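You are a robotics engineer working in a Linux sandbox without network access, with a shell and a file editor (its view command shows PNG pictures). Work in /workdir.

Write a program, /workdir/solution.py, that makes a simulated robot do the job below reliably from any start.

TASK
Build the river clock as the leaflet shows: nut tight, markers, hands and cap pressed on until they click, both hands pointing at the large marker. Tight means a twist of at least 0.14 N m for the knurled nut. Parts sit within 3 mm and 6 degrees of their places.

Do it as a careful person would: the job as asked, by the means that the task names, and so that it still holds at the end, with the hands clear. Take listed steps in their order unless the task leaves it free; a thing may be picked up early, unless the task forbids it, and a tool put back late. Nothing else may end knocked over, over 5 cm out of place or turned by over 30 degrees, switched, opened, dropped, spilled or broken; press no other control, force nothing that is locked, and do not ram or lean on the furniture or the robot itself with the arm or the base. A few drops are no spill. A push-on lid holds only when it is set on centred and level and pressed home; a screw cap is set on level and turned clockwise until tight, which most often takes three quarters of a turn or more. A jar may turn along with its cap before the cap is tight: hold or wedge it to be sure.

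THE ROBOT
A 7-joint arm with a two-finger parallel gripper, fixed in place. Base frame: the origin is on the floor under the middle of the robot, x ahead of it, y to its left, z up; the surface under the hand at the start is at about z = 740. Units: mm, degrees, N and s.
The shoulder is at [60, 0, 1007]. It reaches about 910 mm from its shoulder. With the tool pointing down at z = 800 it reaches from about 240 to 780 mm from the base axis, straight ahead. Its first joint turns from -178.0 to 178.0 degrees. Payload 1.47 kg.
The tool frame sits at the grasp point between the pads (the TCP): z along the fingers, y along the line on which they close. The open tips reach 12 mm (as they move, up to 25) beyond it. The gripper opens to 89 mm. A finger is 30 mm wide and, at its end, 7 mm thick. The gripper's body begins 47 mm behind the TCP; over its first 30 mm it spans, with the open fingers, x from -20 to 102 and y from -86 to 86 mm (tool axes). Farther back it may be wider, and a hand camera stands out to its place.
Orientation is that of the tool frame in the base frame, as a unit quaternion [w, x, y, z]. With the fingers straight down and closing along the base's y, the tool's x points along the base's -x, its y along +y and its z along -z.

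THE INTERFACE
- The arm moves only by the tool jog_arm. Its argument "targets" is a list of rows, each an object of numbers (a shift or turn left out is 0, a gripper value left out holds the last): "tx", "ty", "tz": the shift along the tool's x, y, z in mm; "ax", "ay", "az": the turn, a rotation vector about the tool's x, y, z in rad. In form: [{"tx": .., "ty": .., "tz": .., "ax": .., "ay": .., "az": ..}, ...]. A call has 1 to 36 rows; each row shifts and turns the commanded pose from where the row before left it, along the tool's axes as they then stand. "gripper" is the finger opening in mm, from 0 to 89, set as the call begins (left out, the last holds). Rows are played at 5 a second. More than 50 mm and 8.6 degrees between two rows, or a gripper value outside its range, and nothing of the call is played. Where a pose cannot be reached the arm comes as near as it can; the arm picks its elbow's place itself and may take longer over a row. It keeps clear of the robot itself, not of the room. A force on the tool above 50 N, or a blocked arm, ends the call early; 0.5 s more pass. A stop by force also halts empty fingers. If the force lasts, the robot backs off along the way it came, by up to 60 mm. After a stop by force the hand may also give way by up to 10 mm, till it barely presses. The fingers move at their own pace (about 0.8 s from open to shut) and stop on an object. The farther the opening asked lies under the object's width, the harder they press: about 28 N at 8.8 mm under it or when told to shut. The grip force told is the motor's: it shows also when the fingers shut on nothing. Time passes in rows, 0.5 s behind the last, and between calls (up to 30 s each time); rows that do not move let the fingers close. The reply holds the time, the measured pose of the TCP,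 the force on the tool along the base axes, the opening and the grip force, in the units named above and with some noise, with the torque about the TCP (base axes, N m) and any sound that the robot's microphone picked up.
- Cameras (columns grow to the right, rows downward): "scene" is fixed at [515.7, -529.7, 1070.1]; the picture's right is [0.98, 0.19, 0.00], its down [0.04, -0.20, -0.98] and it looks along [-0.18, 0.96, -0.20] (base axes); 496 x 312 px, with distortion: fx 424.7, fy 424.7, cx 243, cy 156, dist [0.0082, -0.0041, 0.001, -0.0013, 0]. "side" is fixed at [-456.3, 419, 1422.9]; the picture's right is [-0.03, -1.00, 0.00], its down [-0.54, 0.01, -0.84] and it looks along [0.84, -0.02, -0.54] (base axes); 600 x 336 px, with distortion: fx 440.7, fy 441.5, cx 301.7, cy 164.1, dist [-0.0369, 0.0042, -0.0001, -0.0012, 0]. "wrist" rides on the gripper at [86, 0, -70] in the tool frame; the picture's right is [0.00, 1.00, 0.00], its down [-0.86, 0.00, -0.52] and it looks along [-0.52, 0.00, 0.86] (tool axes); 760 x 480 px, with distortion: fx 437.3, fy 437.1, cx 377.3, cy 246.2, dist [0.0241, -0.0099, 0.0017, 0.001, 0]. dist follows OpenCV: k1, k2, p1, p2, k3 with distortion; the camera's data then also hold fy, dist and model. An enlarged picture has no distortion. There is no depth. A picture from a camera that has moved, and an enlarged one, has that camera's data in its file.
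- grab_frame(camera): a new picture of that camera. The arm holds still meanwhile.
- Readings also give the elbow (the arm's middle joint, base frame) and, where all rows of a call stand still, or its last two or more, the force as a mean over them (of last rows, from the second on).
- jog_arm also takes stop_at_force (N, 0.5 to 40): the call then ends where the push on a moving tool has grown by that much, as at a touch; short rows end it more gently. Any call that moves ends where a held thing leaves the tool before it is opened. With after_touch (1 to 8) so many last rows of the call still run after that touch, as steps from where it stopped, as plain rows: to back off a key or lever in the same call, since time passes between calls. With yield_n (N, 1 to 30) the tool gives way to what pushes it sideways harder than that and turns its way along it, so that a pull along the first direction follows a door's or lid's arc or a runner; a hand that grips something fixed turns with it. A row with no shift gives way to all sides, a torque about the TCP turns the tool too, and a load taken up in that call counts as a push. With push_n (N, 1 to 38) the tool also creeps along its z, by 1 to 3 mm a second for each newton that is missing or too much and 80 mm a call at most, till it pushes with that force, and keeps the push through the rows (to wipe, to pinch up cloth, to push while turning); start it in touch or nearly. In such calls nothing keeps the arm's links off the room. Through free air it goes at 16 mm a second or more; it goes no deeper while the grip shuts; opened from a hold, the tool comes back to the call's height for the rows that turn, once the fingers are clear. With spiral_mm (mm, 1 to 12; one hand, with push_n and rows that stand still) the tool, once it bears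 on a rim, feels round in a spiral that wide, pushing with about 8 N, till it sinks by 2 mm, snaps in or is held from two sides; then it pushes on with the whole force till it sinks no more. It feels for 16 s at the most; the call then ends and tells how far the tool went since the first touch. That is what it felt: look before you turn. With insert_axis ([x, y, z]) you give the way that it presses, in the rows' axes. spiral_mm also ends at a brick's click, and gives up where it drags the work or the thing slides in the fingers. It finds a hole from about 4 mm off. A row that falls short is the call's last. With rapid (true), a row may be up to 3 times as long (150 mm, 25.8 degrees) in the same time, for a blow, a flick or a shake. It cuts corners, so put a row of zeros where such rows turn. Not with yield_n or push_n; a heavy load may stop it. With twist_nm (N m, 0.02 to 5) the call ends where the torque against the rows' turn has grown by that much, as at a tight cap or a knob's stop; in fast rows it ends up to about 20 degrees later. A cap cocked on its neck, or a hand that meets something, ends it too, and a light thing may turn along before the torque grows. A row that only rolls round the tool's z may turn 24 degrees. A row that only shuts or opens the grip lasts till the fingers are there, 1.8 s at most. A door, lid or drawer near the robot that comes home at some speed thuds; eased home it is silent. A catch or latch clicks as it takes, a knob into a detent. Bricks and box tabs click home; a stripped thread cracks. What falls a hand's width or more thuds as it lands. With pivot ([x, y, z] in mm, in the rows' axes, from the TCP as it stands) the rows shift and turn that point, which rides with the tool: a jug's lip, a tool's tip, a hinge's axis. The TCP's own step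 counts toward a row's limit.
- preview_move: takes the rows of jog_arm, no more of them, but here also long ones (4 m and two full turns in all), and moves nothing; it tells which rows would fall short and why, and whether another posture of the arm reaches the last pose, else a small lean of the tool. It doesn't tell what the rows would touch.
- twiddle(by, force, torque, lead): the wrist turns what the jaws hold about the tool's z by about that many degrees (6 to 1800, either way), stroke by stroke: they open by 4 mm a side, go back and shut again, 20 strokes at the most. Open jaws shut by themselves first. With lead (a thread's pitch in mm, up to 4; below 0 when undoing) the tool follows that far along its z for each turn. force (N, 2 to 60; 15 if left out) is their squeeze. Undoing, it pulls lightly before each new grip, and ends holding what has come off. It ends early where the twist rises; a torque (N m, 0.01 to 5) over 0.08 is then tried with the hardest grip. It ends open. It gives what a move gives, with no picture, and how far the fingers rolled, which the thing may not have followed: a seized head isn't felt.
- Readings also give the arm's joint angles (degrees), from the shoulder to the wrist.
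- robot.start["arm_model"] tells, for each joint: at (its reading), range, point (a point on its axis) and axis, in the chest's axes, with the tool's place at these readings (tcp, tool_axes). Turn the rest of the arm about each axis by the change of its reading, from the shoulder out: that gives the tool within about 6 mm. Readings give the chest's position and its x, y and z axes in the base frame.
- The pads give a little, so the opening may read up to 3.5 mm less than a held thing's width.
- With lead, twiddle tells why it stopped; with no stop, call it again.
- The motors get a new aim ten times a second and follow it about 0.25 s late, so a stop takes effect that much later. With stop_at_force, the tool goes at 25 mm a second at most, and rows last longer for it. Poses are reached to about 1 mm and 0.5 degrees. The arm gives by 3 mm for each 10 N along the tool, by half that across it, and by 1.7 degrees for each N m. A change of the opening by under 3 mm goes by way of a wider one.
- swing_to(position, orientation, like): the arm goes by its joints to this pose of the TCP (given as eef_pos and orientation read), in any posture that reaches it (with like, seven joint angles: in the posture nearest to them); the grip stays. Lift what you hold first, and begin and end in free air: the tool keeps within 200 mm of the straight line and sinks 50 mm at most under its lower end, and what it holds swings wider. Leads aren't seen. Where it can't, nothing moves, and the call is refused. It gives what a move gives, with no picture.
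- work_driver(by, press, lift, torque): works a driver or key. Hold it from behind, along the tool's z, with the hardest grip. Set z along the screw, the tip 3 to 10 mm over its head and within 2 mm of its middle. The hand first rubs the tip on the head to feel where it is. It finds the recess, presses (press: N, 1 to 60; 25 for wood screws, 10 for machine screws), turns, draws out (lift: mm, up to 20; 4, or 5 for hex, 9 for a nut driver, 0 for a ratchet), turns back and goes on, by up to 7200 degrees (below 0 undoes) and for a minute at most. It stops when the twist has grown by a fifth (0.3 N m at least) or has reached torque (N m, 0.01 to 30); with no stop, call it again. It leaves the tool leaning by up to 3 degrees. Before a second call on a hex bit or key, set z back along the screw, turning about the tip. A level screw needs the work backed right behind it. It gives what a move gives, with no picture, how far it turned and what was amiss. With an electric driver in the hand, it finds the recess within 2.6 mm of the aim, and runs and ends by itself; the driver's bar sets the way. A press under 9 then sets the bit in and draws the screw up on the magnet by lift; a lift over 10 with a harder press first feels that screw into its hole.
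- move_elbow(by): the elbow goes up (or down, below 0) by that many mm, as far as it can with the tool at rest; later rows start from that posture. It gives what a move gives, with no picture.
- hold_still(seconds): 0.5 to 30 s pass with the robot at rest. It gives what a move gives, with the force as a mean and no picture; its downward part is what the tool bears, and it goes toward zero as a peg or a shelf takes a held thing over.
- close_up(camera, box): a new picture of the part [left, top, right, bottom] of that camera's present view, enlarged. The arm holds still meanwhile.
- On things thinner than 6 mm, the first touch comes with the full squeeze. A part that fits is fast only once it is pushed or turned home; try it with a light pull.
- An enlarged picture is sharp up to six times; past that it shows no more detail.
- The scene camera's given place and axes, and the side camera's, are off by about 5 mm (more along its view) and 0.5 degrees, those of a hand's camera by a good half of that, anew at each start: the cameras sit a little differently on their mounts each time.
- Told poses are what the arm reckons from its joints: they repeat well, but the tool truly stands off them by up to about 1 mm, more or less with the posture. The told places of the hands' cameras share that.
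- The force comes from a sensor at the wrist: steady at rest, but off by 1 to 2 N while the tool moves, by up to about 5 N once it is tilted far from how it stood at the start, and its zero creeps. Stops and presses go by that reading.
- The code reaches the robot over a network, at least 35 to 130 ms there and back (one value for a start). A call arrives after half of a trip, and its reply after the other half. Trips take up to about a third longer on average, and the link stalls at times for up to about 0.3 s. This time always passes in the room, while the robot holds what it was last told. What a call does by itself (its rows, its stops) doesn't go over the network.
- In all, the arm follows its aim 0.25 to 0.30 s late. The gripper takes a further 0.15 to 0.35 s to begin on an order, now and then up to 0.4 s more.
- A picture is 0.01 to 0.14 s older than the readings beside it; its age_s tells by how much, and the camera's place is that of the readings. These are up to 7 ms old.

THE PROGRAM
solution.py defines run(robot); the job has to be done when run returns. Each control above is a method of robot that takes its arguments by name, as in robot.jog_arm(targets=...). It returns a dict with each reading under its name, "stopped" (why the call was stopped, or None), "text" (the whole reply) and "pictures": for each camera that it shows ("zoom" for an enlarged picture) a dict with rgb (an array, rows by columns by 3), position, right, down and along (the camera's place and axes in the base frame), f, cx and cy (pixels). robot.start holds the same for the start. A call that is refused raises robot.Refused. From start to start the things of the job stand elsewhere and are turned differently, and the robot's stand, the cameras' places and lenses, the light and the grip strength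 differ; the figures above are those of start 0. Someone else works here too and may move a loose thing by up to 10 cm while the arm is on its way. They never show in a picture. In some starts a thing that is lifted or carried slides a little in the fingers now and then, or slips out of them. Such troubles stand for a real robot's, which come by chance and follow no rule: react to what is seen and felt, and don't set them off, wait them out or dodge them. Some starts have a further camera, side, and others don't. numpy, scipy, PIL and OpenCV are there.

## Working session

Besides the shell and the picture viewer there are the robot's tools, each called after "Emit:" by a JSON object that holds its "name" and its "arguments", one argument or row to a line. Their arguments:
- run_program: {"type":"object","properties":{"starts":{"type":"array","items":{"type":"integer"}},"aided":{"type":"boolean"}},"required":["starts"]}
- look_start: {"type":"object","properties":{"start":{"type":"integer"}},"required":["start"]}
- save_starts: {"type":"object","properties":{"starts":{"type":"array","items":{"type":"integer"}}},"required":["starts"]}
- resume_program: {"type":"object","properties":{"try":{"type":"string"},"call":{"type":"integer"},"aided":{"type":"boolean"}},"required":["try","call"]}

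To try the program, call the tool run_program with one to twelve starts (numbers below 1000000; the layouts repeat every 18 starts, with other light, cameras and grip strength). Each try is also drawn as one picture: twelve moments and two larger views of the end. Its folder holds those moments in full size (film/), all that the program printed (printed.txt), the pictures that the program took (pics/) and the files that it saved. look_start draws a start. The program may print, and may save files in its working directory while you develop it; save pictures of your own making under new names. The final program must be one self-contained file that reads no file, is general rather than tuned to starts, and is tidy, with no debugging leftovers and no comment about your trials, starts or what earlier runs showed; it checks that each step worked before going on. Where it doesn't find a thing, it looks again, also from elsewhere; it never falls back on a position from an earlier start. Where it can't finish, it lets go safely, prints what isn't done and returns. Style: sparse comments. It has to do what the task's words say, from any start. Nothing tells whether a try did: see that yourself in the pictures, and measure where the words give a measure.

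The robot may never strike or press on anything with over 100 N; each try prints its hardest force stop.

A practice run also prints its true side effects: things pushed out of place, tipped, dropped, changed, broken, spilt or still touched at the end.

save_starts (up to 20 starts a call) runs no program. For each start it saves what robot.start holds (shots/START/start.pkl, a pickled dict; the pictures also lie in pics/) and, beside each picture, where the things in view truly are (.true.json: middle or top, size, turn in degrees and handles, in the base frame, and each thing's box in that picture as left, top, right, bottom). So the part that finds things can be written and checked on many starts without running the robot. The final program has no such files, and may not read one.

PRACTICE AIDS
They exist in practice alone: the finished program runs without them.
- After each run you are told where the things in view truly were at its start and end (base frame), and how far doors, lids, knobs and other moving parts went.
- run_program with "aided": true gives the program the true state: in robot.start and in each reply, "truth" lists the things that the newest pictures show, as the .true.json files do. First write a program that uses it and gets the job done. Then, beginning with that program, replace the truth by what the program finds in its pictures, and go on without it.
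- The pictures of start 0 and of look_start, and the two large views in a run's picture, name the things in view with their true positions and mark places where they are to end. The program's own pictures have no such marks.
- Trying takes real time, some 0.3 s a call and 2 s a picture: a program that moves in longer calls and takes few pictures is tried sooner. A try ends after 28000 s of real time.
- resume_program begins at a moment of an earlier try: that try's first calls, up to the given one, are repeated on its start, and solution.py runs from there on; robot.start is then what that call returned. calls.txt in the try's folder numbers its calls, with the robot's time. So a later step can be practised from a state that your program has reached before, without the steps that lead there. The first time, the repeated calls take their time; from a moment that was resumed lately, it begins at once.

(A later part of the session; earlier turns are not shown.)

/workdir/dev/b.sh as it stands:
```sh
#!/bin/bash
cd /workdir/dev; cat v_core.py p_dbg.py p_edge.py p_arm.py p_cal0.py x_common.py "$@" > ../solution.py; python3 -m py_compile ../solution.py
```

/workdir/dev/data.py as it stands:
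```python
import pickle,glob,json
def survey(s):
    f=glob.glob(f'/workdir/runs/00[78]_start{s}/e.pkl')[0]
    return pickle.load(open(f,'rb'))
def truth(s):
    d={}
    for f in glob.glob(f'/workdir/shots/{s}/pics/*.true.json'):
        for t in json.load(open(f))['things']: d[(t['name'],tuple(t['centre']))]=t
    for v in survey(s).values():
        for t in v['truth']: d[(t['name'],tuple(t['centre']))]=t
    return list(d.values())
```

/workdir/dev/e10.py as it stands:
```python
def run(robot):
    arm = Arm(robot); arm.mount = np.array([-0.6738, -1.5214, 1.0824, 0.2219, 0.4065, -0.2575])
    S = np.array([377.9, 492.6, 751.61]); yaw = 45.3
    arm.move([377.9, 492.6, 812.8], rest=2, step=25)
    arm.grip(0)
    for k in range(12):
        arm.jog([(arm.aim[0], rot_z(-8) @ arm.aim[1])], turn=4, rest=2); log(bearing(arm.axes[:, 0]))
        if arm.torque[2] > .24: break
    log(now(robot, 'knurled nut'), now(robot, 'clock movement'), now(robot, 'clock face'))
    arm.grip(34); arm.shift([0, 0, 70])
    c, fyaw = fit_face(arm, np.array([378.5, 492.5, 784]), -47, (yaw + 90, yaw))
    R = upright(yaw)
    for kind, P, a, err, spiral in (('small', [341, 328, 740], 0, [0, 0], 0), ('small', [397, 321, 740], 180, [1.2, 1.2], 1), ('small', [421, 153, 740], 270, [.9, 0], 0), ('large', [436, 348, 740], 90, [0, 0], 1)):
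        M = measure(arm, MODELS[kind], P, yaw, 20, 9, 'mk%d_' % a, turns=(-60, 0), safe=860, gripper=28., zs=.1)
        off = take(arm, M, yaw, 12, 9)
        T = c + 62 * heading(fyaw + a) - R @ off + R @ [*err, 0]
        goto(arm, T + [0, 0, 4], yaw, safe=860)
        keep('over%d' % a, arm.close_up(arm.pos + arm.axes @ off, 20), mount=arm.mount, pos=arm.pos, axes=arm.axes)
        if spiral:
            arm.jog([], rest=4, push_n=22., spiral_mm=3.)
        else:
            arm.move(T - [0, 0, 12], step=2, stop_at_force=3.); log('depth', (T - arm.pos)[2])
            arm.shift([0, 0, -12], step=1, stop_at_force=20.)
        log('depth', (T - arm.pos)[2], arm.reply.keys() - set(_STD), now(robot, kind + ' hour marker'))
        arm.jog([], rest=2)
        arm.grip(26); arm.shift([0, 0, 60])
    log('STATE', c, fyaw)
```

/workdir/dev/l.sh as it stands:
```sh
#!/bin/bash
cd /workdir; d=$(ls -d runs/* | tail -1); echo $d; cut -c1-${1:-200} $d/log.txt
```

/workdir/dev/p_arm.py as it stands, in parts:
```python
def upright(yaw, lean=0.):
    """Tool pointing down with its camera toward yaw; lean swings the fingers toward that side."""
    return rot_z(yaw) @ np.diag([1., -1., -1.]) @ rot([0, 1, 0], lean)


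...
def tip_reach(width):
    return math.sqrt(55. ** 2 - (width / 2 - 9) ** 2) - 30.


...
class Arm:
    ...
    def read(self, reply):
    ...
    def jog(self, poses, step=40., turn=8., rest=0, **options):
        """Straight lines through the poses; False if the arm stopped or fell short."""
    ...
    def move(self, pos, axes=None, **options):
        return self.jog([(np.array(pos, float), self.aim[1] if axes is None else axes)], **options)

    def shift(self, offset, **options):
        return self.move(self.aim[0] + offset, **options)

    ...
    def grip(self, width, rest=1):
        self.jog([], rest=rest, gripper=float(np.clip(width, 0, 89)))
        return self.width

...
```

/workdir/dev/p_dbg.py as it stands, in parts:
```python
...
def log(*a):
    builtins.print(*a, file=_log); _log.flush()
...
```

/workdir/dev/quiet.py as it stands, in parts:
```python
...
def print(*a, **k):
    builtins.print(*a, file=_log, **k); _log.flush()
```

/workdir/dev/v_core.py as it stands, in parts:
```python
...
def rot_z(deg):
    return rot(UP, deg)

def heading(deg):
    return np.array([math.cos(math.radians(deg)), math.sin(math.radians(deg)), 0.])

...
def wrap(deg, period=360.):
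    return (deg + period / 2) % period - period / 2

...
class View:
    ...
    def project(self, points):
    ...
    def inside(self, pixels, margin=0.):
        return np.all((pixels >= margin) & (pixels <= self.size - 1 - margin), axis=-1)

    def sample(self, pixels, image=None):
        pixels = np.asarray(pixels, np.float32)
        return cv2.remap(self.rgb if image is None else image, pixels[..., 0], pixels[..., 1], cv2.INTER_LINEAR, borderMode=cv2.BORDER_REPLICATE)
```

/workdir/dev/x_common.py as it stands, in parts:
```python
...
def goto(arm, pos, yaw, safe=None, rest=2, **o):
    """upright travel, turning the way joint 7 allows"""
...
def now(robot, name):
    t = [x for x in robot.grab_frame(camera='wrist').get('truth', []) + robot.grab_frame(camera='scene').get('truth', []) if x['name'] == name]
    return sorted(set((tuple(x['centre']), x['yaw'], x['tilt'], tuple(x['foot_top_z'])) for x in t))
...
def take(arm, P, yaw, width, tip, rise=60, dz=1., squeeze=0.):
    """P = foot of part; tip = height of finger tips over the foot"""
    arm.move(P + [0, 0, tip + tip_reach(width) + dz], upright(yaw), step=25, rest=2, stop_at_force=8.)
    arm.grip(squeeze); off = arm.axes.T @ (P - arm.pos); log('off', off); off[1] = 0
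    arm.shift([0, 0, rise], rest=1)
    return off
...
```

View /workdir/m1.png

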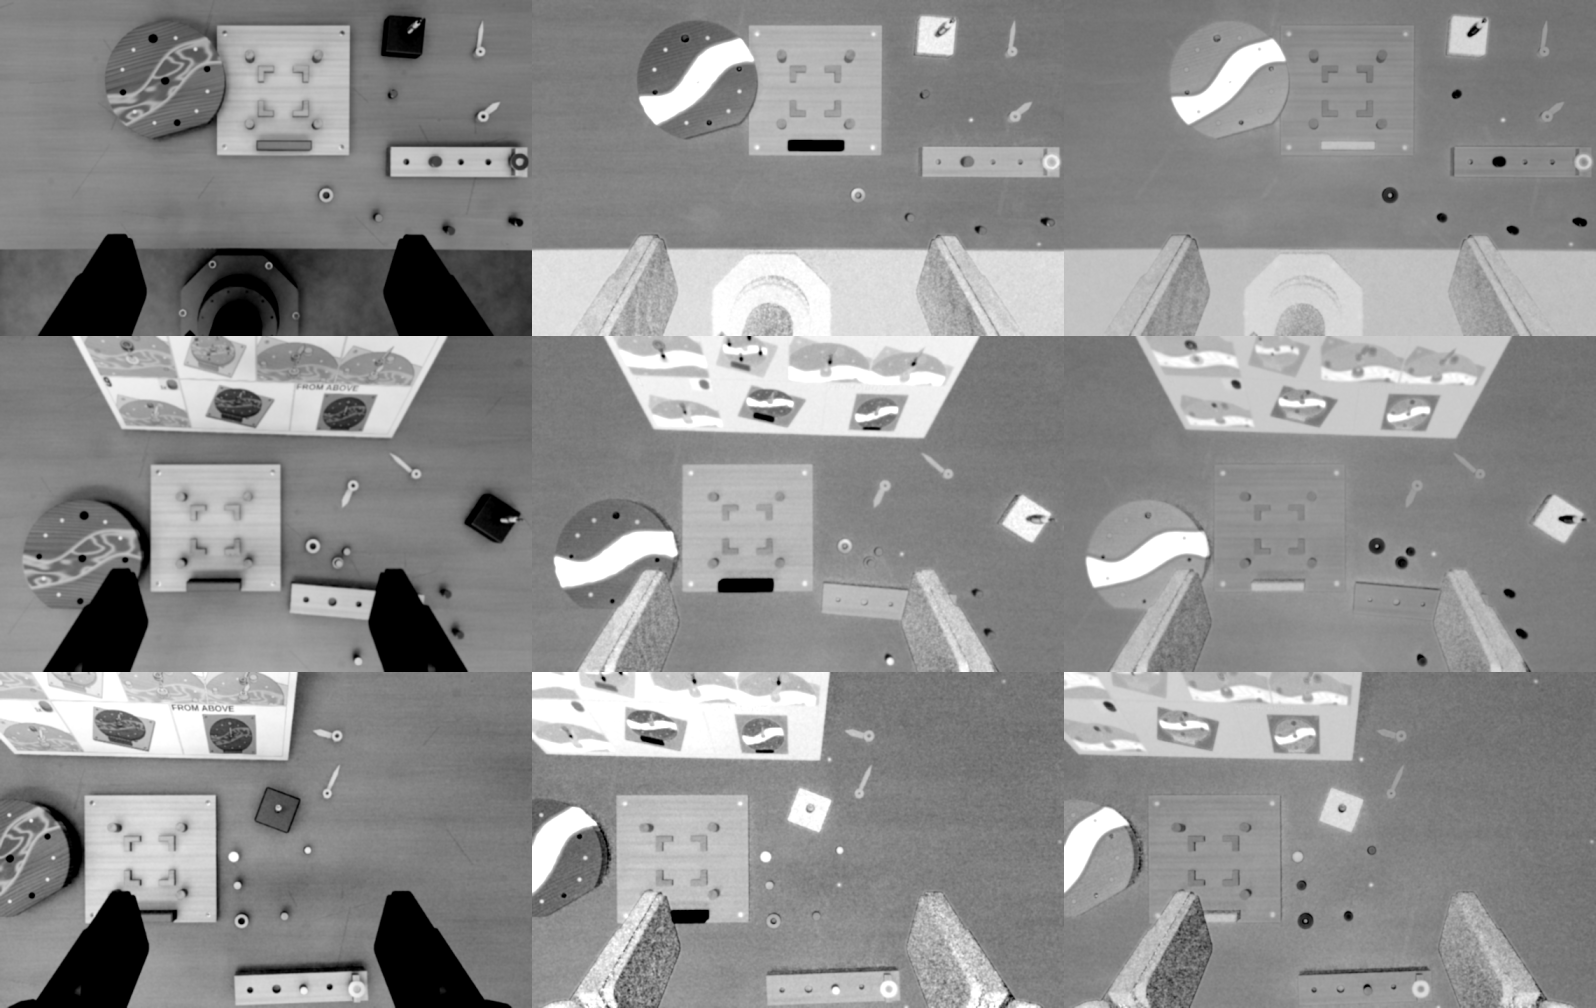

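```bash
cd /workdir/dev; cat > p_map.py <<'EOF'


def ramp(values, low, high):
    return np.clip((values - low) / (high - low), 0, 1)


def bench_colour(view):
    """Logarithm of the commonest warm colour in the picture."""
    logs = np.log(cv2.GaussianBlur(view.rgb, (0, 0), 1.5)[::4, ::4].reshape(-1, 3) + 4)
    logs = logs[logs[:, 0] - logs[:, 2] >= min(.35, np.percentile(logs[:, 0] - logs[:, 2], 90))]
    colour = np.median(logs, 0)
    for _ in range(4):
        off = logs - colour
        off = np.abs(off - .7 * off.mean(1, keepdims=True)).max(1)
        colour = np.median(logs[off <= max(.09, off.min())], 0)
    return colour


def tints(view, colour, blur=.8):
    """Brightness, green over red and blue over green, all against the bench."""
    logs = np.log(cv2.GaussianBlur(view.rgb, (0, 0), blur) + 4) - colour.astype(np.float32)
    return np.dstack([logs.mean(2), logs[..., 1] - logs[..., 0], logs[..., 2] - logs[..., 1]])


def clear_of_fingers(view):
    mask = np.ones(view.rgb.shape[:2], np.uint8)
    pos, axes, width = view.tool
    tip = tip_reach(width)
    for side in (-1, 1):
        corners = [(x, side * (width / 2 + y), tip + z) for x in (-17, 17) for y, z in ((-2, 2), (9, 2), (17, -9), (-2, -60), (45, -60))]
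        cv2.fillConvexPoly(mask, cv2.convexHull(view.project(pos + np.array(corners) @ axes.T).astype(np.int32)), 0)
    return cv2.erode(mask, np.ones((9, 9), np.uint8))


def bench(t):
    return ramp(np.hypot(t[..., 1], .6 * t[..., 2]), .08, .04)


def pale(t):
    return ramp(t[..., 1], .025, .06) * ramp(t[..., 2], .3, .2) * ramp(t[..., 0], -.05, .15)


def grey(t):
    return ramp(t[..., 1], .1, .18) * ramp(t[..., 2], .1, .22) * ramp(t[..., 2], .75, .55)


def red(t):
    return ramp(t[..., 1], -.18, -.3)


def blue(t):
    return ramp(t[..., 2], .45, .65) * ramp(t[..., 1], .35, .55)


def white(t):
    return grey(t) * ramp(t[..., 0], 0., .25)


def brass(t):
    return ramp(t[..., 2], -.1, -.3)


def box(x0, x1, y0, y1):
    return lambda x, y: (x >= x0) & (x <= x1) & (y >= y0) & (y <= y1)


def band(inner, outer, cx=0., cy=0.):
    return lambda x, y: (np.hypot(x - cx, y - cy) >= inner) & (np.hypot(x - cx, y - cy) <= outer)


def rim(x0, x1, y0, y1, gap, width):
    return lambda x, y: (box(x0 - gap - width, x1 + gap + width, y0 - gap - width, y1 + gap + width)(x, y)
                         & ~box(x0 - gap, x1 + gap, y0 - gap, y1 + gap)(x, y))


class Survey:
    """Pictures of the bench, laid onto level planes to search them for shapes."""

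    def __init__(self, views, colour=None):
        self.views = views
        self.colours = [bench_colour(v) for v in views] if colour is None else [colour] * len(views)
        self.tints = [tints(v, c) for v, c in zip(views, self.colours)]
        self.clear = [clear_of_fingers(v).astype(np.float32) for v in views]

    def grid(self, centre, half, step, z):
        x, y = np.meshgrid(np.arange(-half, half + step / 2, step), np.arange(-half, half + step / 2, step))
        return np.dstack([x + centre[0], y + centre[1], np.full_like(x, z)])

    def layers(self, points):
        for view, tint, clear in zip(self.views, self.tints, self.clear):
            pixels = view.project(points)
            yield view.sample(pixels, tint), (view.sample(pixels, clear) > .99) & view.inside(pixels, 1)

    def share(self, kinds, points):
        layers = list(self.layers(points))
        count = np.maximum(sum(seen.astype(np.float32) for _, seen in layers), 1)
        return [(sum(kind(t) * seen for t, seen in layers) / count).astype(np.float32) for kind in kinds]

    def match(self, pattern, size, points, yaws, allowed=True):
        """Best place for a pattern of (colour kind, region, weight): score, position and yaw."""
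        step = points[0, 1, 0] - points[0, 0, 0]
        shares = self.share([kind for kind, _, _ in pattern], points)
        reach = np.arange(-round(size / step), round(size / step) + 1) * step
        x, y = np.meshgrid(reach, reach)
        best = -np.inf, None, None
        for yaw in yaws:
            c, s, _ = heading(yaw)
            score = 0
            for share, (_, region, weight) in zip(shares, pattern):
                kernel = region(c * x + s * y, c * y - s * x).astype(np.float32)
                score = score + cv2.filter2D(share, -1, kernel * weight / max(kernel.sum(), 1), borderType=cv2.BORDER_CONSTANT)
            score = np.where(allowed, score, -1)
            at = np.unravel_index(np.argmax(score), score.shape)
            if score[at] > best[0]:
                best = float(score[at]), points[at], float(yaw)
        return best

    def find(self, pattern, size, z, step, period=360, centre=(450., 350.), half=660., allowed=None):
        points = self.grid(centre, half, step, z)
        turn = min(period, math.degrees(1.5 * step / size))
        _, pos, yaw = self.match(pattern, size, points, np.arange(0, period, turn), True if allowed is None else allowed(points))
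        points = self.grid(pos, size + 3 * step, step / 3, z)
        return self.match(pattern, size, points, yaw + turn * np.linspace(-1, 1, 9), np.linalg.norm(points - pos, axis=2) < 2.5 * step)


def river(x, y):
    return (np.hypot(x, y) < 82) & (np.abs(y - 22 * np.sin(np.clip(x, -75, 75) / 38)) < 13)


JIG = [(red, box(-38, 38, -88, -75), .4), (pale, box(-98, 98, -70, 98), .4), (bench, rim(-100, 100, -95, 100, 2, 10), .2)]
FACE = [(blue, river, .5), (lambda t: ramp(t[..., 1], -.01, -.04), lambda x, y: (np.hypot(x, y) < 82) & (y > -72) & (np.abs(y) > 42), .3),
        (lambda t: bench(t) + pale(t), lambda x, y: (np.hypot(x, y) < 96) & ((np.hypot(x, y) > 87) | (y < -76)), .2)]
BLOCK = [(pale, box(-99, 99, -21, 21), .5), (bench, rim(-100, 100, -22, 22, 2, 8), .5)]
CASE = [(lambda t: grey(t) * ramp(t[..., 0], .25, .05), box(-27, 27, -27, 27), .6), (lambda t: 1 - grey(t), rim(-28, 28, -28, 28, 1, 7), .2),
        (lambda t: bench(t) + pale(t), rim(-28, 28, -28, 28, 8, 8), .2)]
LEAFLET = [(white, box(-208, 208, 1, 9), .45), (bench, box(-208, 208, -11, -2), .25),
           (bench, lambda x, y: box(213, 250, -4, 5)(np.abs(x), y), .15), (white, lambda x, y: box(170, 208, 1, 9)(np.abs(x), y), .15)]
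EOF
cat > lab.py <<'EOF'
import time
for f in ('v_core.py','p_edge.py','p_arm.py','p_map.py'): exec(open('/workdir/dev/'+f).read())
from data import *
from viz import tile
np.set_printoptions(precision=1,suppress=True,linewidth=200)
def sviews(s,keys=('s0','s1','s2')):
    S=survey(s); out=[]
    for k in keys:
        v=View(S[k]); v.tool=(np.array(S[k]['tcp']),np.array(S[k]['R']),88.7); out.append(v)
    return out
def tr(s,name): return [t for t in truth(s) if t['name']==name]
EOF
cat > t7.py <<'EOF'
from lab import *
out={}
for s in range(18):
    t0=time.time(); M=Survey(sviews(s))
    j=M.find(JIG,150,756,6.); f=M.find(FACE,100,778,6.); b=M.find(BLOCK,115,757,5.,180); m=M.find(CASE,62,758,4.,90); l=M.find(LEAFLET,252,740,6.)
    def e(r,name,per=360,off=(0,0)):
        t=tr(s,name)
        if not t: return name[:4]+' none %.2f'%r[0]
        t=t[0]; d=rot_z(t['yaw']).T@(r[1]-t['centre'])
        return '%s %.2f (%.0f,%.0f,%.0f)'%(name[-4:],r[0],d[0]-off[0],d[1]-off[1],wrap(r[2]-t['yaw'],per))
    print(s,'jig %.2f'%j[0],j[1][:2].round(),round(wrap(j[2])),e(f,'clock face',360,(0,-5.5)),e(b,'drilled block',180),e(m,'clock movement',90),e(l,'leaflet',360,(0,-96)),'%.1fs'%(time.time()-t0))
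    out[s]=j
pickle.dump(out,open('jigs.pkl','wb'))
P=[]
for s in range(18):
    j=out[s]
    for t in truth(s): P.append((t['name'],*(rot_z(j[2]).T@(np.array(t['centre'])-j[1]))[:2],wrap(t['yaw']-j[2]),np.hypot(t['centre'][0]-60,t['centre'][1])))
for n in sorted(set(p[0] for p in P)):
    a=np.array([p[1:] for p in P if p[0]==n]); print(n,a.min(0).round(),a.max(0).round())
EOF
python3 t7.py
```

```text
0 jig 0.96 [374. 490.] -45 face 0.81 (-4,-3,3) lock 0.90 (-6,-2,-0) ment 0.89 (0,4,-1) flet 0.97 (-9,-1,-0) 6.1s
1 jig 0.93 [380. 352.] -45 face 0.72 (-4,4,4) lock 0.89 (-3,6,-0) ment 0.82 (6,5,-0) flet 0.97 (-2,5,0) 4.6s
2 jig 0.95 [482. 318.] -45 face 0.76 (-2,2,2) lock 0.91 (-3,5,-1) ment 0.89 (0,-5,1) flet 0.96 (-2,2,0) 4.5s
3 jig 0.97 [486. 388.] -45 face 0.87 (2,5,3) lock 0.90 (-1,3,-0) ment 0.93 (-1,3,1) flet 0.98 (-2,6,-0) 4.4s
4 jig 0.93 [556. 384.] -45 face 0.88 (1,0,3) lock 0.89 (-1,-1,-0) ment 0.92 (0,-1,0) flet 0.41 (172,-320,16) 4.2s
5 jig 0.90 [374. 422.] -45 face 0.75 (-1,-1,4) lock 0.85 (-2,-2,-0) ment 0.87 (-2,-5,-2) flet 0.93 (-4,-2,-0) 4.3s
6 jig 0.89 [378. 352.] -45 face 0.78 (-1,2,3) lock 0.83 (-3,4,0) ment 0.85 (4,-4,7) flet 0.97 (-6,0,-1) 4.5s
7 jig 0.96 [482. 312.] -45 face 0.61 (1,-2,3) lock 0.81 (-238,190,15) ment 0.91 (3,2,-0) flet 0.99 (-1,-0,-0) 5.0s
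8 jig 0.91 [346. 380.] -45 face 0.57 (12,3,1) lock 0.79 (-255,183,-0) ment 0.92 (2,-3,-0) flet 0.96 (2,-0,1) 4.4s
9 jig 0.90 [376. 350.] -45 face 0.65 (-0,-1,3) lock 0.80 (-3,0,2) ment 0.88 (-5,-5,-6) flet 0.97 (-1,-3,0) 4.4s
10 jig 0.94 [518. 352.] -44 face 0.88 (3,-1,3) lock 0.91 (-4,1,-0) ment 0.85 (4,-2,-3) flet 0.98 (-2,-2,0) 4.4s
11 jig 0.91 [414. 382.] -46 face 0.68 (0,0,3) lock 0.88 (2,-1,1) ment 0.92 (-1,3,1) flet 0.91 (0,1,-0) 4.5s
12 jig 0.94 [450. 348.] -45 face 0.59 (2,1,2) lock 0.88 (-0,2,0) ment 0.92 (-1,1,-1) flet 0.98 (-2,2,-0) 4.5s
13 jig 0.96 [446. 420.] -44 face 0.79 (0,-1,3) lock 0.90 (-3,-3,-0) ment 0.91 (-4,-1,1) flet 0.96 (-2,0,0) 5.6s
14 jig 0.90 [310. 422.] -46 face 0.81 (2,4,3) lock 0.75 (-222,283,-2) ment 0.89 (3,-1,-0) flet 0.97 (-6,3,-0) 5.6s
15 jig 0.93 [410. 312.] -45 face 0.60 (-2,-4,3) lock 0.87 (-2,-2,0) ment 0.76 (3,-6,1) flet 0.93 (-3,-3,0) 5.5s
16 jig 0.95 [448. 492.] -44 face 0.89 (1,-3,3) lock 0.87 (-2,1,-0) ment 0.88 (1,4,-4) flet 0.40 (-106,-289,12) 5.5s
17 jig 0.89 [342. 380.] -45 face 0.72 (3,-4,2) lock 0.77 (-254,179,-0) ment 0.84 (2,1,-1) flet 0.96 (2,-4,0) 5.5s
center cap [ 124. -164. -169.  311.] [287.  78. 161. 709.]
clock face [-271. -122.  -26.  414.] [-173.   38.   39.  720.]
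clock movement [ -70. -170. -148.  313.] [467.  98. 174. 752.]
drilled block [ 180. -190.  -15.  299.] [312. -73.  12. 618.]
drying rest [-272. -128.  -38.  409.] [-171.   33.   27.  714.]
hour hand [ 183.  -46. -101.  511.] [312. 221. 155. 789.]
knurled nut [  66. -156. -168.  372.] [203.  64.  98. 703.]
large hour marker [ 122. -192. -176.  304.] [267.  17. 153. 618.]
leaflet [-108.  217.   -6.  699.] [105. 263.   7. 885.]
minute hand [261. -39. -24. 581.] [394. 165.  50. 802.]
small hour marker [  23. -209. -177.  300.] [423.  74. 168. 713.]
washer [ 258. -189. -105.  339.] [391. -55. -78. 666.]
```

```bash
cd /workdir/dev
cat > e11.py <<'EOF'
def run(robot):
    arm = Arm(robot); arm.mount = np.array([-0.6738, -1.5214, 1.0824, 0.2219, 0.4065, -0.2575])
    yaw = 43.5
    S = np.array([378.46, 492.04, 751.39])
    R = upright(yaw)
    for kind, name, M, a in (('hour', 'hour hand', [678.46, 352.33, 740.05], 149), ('minute', 'minute hand', [570.74, 319.96, 739.68], 44), ('cap', 'center cap', [541.21, 358.02, 740], 44)):
        M = np.array(M); goto(arm, M + [0, 0, 64], a, safe=860, gripper=28.)
        off = take(arm, M, a, 14, 1.5)
        T = S - R @ off
        goto(arm, T + [0, 0, 71], yaw, safe=860)
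        arm.move(T + [0, 0, 40], step=4, stop_at_force=2.5); log('touch', (arm.pos - T)[2])
        for k in range(10):
            arm.shift([0, 0, -1], rest=2); log('height', (arm.pos - T)[2].round(1))
        log(now(robot, name))
        arm.aim = arm.pos, arm.aim[1]
        arm.shift([0, 0, 1], rest=3)
        if kind == 'minute':
            arm.jog([(arm.aim[0], rot_z(8) @ arm.aim[1])], turn=2, rest=2); log(now(robot, name), now(robot, 'clock movement'))
            arm.jog([(arm.aim[0], rot_z(-8) @ arm.aim[1])], turn=2, rest=2); log(now(robot, name), now(robot, 'clock movement'))
            arm.shift([0, 0, 2], rest=3); log(now(robot, name), now(robot, 'clock movement'))
            arm.shift([0, 0, -2], rest=3)
        arm.grip(26); arm.shift([0, 0, 60])
        log(now(robot, name))
    for a, name in ((270, 'small hour marker'),):
        P = np.array([378, 493.4, 793.]) + 62 * heading(-45.8 + a)
        goto(arm, P + [0, 0, 32], yaw, safe=865, gripper=1.)
        arm.shift([0, 0, -20], step=1, stop_at_force=28.); arm.jog([], rest=2); arm.shift([0, 0, 30])
EOF
./b.sh e11.py
```

```text
(no output)
```

Emit:
{"name": "resume_program", "arguments": {
  "try": "019_start0",
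  "call": 311,
  "aided": true
}}

```text
start 0: the program ran to its end; ended at 607 s after 90 calls; force stops 1, the hardest at 50 N; side effects: none; picture: runs/021_start0/film.png
truly, at the start (base frame, mm): clock movement middle [204.0, 421.0, 774.0], turned 88.0 degrees; clock face middle [233.0, 632.0, 771.0], turned -24.0 degrees; washer middle [609.0, 173.0, 767.0], turned -123.0 degrees; large hour marker middle [436.0, 348.0, 748.0], turned -147.0 degrees; small hour marker middle [392.0, 399.0, 760.0], turned 54.0 degrees; small hour marker middle [397.0, 321.0, 748.0], turned -147.0 degrees; small hour marker middle [421.0, 153.0, 748.0], turned 34.0 degrees; knurled nut middle [520.0, 394.0, 744.0], turned -71.0 degrees; hour hand middle [666.0, 359.0, 744.0], turned 59.0 degrees; minute hand middle [587.0, 334.0, 744.0], turned -46.0 degrees; center cap middle [541.0, 357.0, 745.0], turned -52.0 degrees; drilled block middle [541.0, 217.0, 753.0], turned -33.0 degrees
truly, at the end (base frame, mm): clock movement middle [379.0, 492.0, 786.0], turned 45.0 degrees; clock face middle [383.0, 496.0, 777.0], turned -46.0 degrees; washer middle [379.0, 493.0, 785.0], turned -136.0 degrees; large hour marker middle [424.0, 536.0, 785.0], turned -146.0 degrees; small hour marker middle [422.0, 448.0, 785.0], turned 55.0 degrees; small hour marker middle [336.0, 537.0, 785.0], turned -146.0 degrees; small hour marker middle [334.0, 450.0, 785.0], turned 34.0 degrees; knurled nut middle [379.0, 492.0, 790.0], turned -91.0 degrees; hour hand middle [384.0, 506.0, 802.0], turned -19.0 degrees; minute hand middle [395.0, 507.0, 809.0], turned -46.0 degrees; center cap middle [379.0, 492.0, 820.0], turned -53.0 degrees; drying rest middle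 [231.0, 627.0, 752.0], turned -36.0 degrees; leaflet middle [570.0, 634.0, 873.0], turned -39.0 degrees; drilled block middle [541.0, 217.0, 753.0], turned -33.0 degrees
```

```bash
cd /workdir/dev; ./l.sh 220 | grep -v 'goto\|<take' | sed 's/move<shift//; s/ T [^w]*w/ w/' | tr '\n' '~' | sed 's/~height/ h/g' | tr '~' '\n'
```

```text
runs/021_start0
 496 __init__ 423.3,535.5,869.8 d  F -0.1,0.0,0.0 w 26.0 0
off [ 0.46  0.69 27.65]
 506  678.8,352.0,828.1 d 0.3,-0.3,0.6 F 0.0,0.0,0.1 w 16.0 28
 512 move 377.8,491.7,824.5 d -0.3,-0.0,5.5 F -0.3,-0.4,1.1 w 15.1 28 stopped in row 8: TOUCH
touch 45.45999999999992
 514  378.3,491.8,824.3 d 0.5,0.1,0.8 F -1.9,-1.3,2.4 w 15.1 28 h 45.3
 515  378.2,491.9,824.2 d 0.4,0.2,1.7 F -2.0,-1.4,3.7 w 15.1 28 h 45.2
 516  378.4,491.9,824.0 d 0.6,0.2,2.5 F -2.3,-1.9,5.0 w 15.1 28 h 45.0
 518  378.4,492.1,823.9 d 0.6,0.4,3.4 F -2.1,-2.2,5.4 w 15.1 28 h 44.9
 519  378.4,492.0,823.8 d 0.6,0.3,4.3 F -2.4,-1.7,6.3 w 15.1 27 h 44.8
 520  378.4,492.2,823.7 d 0.6,0.5,5.2 F -3.3,-3.9,8.5 w 14.8 28 h 44.7
 521  378.5,492.1,823.7 d 0.7,0.4,6.2 F -3.7,-3.1,9.8 w 14.8 28 h 44.7
 523  378.6,492.1,823.6 d 0.8,0.4,7.1 F -4.1,-4.1,11.5 w 14.8 28 h 44.6
 524  378.6,492.2,823.5 d 0.8,0.5,8.0 F -4.8,-4.8,13.0 w 14.8 28 h 44.5
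 525  378.8,492.2,823.2 d 1.0,0.5,8.7 F -5.4,-5.7,14.8 w 14.8 27 h 44.2
[((385.0, 506.0, 799.0), -23.0, 6, (792.0, 806.0))]
 527  378.8,492.2,823.3 d 0.0,0.0,-0.9 F -4.9,-5.0,13.6 w 14.8 28
 529 grip 378.3,491.7,824.1 d -0.5,-0.5,-0.1 F -0.2,-0.3,0.4 w 26.0 0
 530  378.1,491.1,875.2 d -0.7,-1.1,-9.0 F -0.1,-0.1,-0.5 w 26.0 0
[((385.0, 506.0, 801.0), -21.0, 5, (794.0, 807.0))]
off [ 0.45  0.19 26.72]
 539  570.1,320.1,826.0 d -0.1,0.4,-0.2 F 0.4,0.0,0.1 w 13.9 28
 543 move 377.8,491.5,832.5 d -0.3,-0.2,14.4 F -0.3,-0.1,-0.1 w 13.9 28 heard: snap stopped in row 6: TOUCH
touch 54.387794098079894
 545  377.8,491.5,832.5 d 0.0,0.0,1.0 F -0.3,-0.3,0.1 w 13.9 28 h 54.4
 546  377.8,491.5,832.5 d 0.0,0.0,2.0 F -0.6,-0.8,2.3 w 13.9 28 h 54.4
 547  377.8,491.5,832.5 d 0.0,0.0,3.0 F -1.0,-1.5,4.1 w 13.9 28 h 54.4
 548  377.8,491.5,832.5 d 0.0,0.0,4.0 F -1.6,-2.2,5.8 w 13.9 28 h 54.4
 550  377.8,491.6,832.5 d 0.0,0.1,5.0 F -2.0,-3.1,7.5 w 13.9 28 h 54.4
 551  377.8,491.6,832.5 d 0.0,0.1,6.0 F -2.6,-4.1,9.1 w 13.9 28 h 54.4
 552  377.8,491.6,832.5 d 0.0,0.1,7.0 F -3.0,-4.9,10.7 w 13.9 28 h 54.4
 554  377.8,491.6,832.4 d 0.0,0.1,7.9 F -3.5,-5.7,12.3 w 13.9 28 h 54.3
 555  377.8,491.6,832.4 d 0.0,0.1,8.9 F -4.1,-6.4,13.9 w 13.9 28 h 54.3
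 556  377.9,491.7,832.1 d 0.1,0.2,9.6 F -3.9,-6.5,14.9 w 13.9 28 h 54.0
[((395.0, 507.0, 810.0), -46.0, 0, (806.0, 815.0))]
 558  377.9,491.8,832.1 d 0.0,0.1,-1.0 F -3.8,-6.2,14.0 w 13.9 28
 560  378.4,492.3,831.0 d 0.5,0.6,-2.1 F -2.6,-3.3,11.3 w 13.9 28 heard: snap
[((395.0, 507.0, 810.0), -46.0, 0, (806.0, 815.0))] [((379.0, 492.0, 786.0), 45.0, 0, (752.0, 820.0))]
 563  378.8,492.8,830.9 d 0.9,1.1,-2.2 F -1.5,-2.7,10.6 w 13.9 28
[((395.0, 507.0, 810.0), -47.0, 0, (806.0, 815.0))] [((379.0, 492.0, 786.0), 45.0, 0, (752.0, 820.0))]
 565  378.7,492.8,830.9 d 0.8,1.1,-4.2 F -0.7,-1.2,7.2 w 13.9 28
[((395.0, 507.0, 810.0), -47.0, 0, (806.0, 815.0))] [((379.0, 492.0, 786.0), 45.0, 0, (752.0, 820.0))]
 567  378.7,493.1,830.8 d 0.8,1.4,-2.3 F -1.6,-2.7,10.4 w 13.9 28
 569 grip 378.5,492.6,830.0 d 0.6,0.9,-3.1 F -0.1,-0.3,0.7 w 26.0 0 heard: pop
 570  377.8,491.6,883.6 d -0.1,-0.1,-9.5 F -0.2,-0.3,-0.5 w 26.0 0
[((395.0, 507.0, 809.0), -47.0, 5, (802.0, 816.0))]
off [ 0.53 -0.28 26.2 ]
 578  541.0,357.5,826.3 d -0.1,0.1,0.2 F -0.1,0.0,0.4 w 12.1 28
 582 move 377.5,492.1,842.8 d -0.6,0.4,25.2 F 0.4,0.0,0.9 w 12.1 28 stopped in row 3: TOUCH
touch 65.21086058977471
 583  377.5,492.1,842.8 d 0.0,0.0,1.0 F 0.1,-0.5,2.3 w 12.1 28 h 65.2
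 584  377.6,492.3,842.7 d 0.1,0.2,1.9 F -0.1,-0.9,4.2 w 12.1 29 h 65.1
 586  377.8,492.3,842.7 d 0.3,0.2,2.9 F -0.5,-0.4,5.5 w 12.1 28 h 65.1
 587  378.1,492.5,842.5 d 0.6,0.4,3.7 F -0.8,-0.8,6.9 w 12.1 28 h 64.9
 588  378.1,492.4,842.5 d 0.6,0.3,4.7 F -0.2,-1.0,8.3 w 12.1 28 h 64.9
 590  378.1,492.5,842.4 d 0.6,0.4,5.6 F -0.5,-1.4,9.4 w 12.1 28 h 64.8
 591  377.9,492.1,841.4 d 0.4,0.0,5.6 F -1.1,-2.1,10.5 w 12.1 28 heard: snap h 63.8
 592  378.0,492.2,841.4 d 0.5,0.1,6.6 F -2.7,-5.0,12.9 w 12.1 28 h 63.8
 593  378.0,492.2,841.4 d 0.5,0.1,7.6 F -3.0,-4.4,13.9 w 12.1 28 h 63.8
 595  378.0,492.2,841.3 d 0.5,0.1,8.5 F -3.6,-5.3,15.4 w 12.1 28 h 63.7
[((379.0, 492.0, 820.0), -53.0, 0, (815.0, 825.0))]
 596  378.0,492.2,841.4 d 0.0,0.0,-0.9 F -3.1,-4.6,13.6 w 12.1 27
 598 grip 377.8,491.9,841.3 d -0.2,-0.3,-1.0 F 0.0,-0.1,0.3 w 26.0 0
 599  377.9,491.7,893.7 d -0.1,-0.5,-8.6 F 0.3,-0.4,0.2 w 26.0 0
[((379.0, 492.0, 820.0), -53.0, 0, (815.0, 825.0))]
 605  332.9,448.5,818.3 d -0.3,-0.1,19.9 F -0.4,-1.4,2.0 w 0.0 22 stops so far: 1, the hardest at 50 N stopped in row 15: TOUCH
 606  333.2,448.7,818.4 d 0.3,0.2,0.1 F -0.3,-1.0,2.0 w 0.0 22 stops so far: 1, the hardest at 50 N
 607  332.9,448.6,847.4 d 0.0,0.1,-0.9 F 0.0,-0.2,0.0 w 0.0 22 stops so far: 1, the hardest at 50 N
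```

```bash
cd /workdir; ls; ls dev; cat dev/b.sh dev/l.sh; nproc
```

```text
__pycache__
all_scene0.png
all_scene1.png
all_side0.png
all_side1.png
all_wrist0.png
all_wrist1.png
dev
m1.png
m2.png
m3.png
mont.py
pics
runs
shots
solution.py
start0
b.sh
data.py
e1.py
e10.py
e11.py
e2.py
e3.py
e4.py
e5.py
e6.py
e7.py
e8.py
e9.py
jigs.pkl
l.sh
lab.py
lib0.py
p_arm.py
p_cal0.py
p_dbg.py
p_edge.py
p_map.py
quiet.py
show.py
t1.py
t2.py
t3.py
t4.py
t5.py
t6.py
t7.py
t_cal.py
t_ik.py
v_core.py
viz.py
x_common.py
x_face.py
#!/bin/bash
cd /workdir/dev; cat v_core.py p_dbg.py p_edge.py p_arm.py p_cal0.py x_common.py "$@" > ../solution.py; python3 -m py_compile ../solution.py
#!/bin/bash
cd /workdir; d=$(ls -d runs/* | tail -1); echo $d; cut -c1-${1:-200} $d/log.txt
2
```

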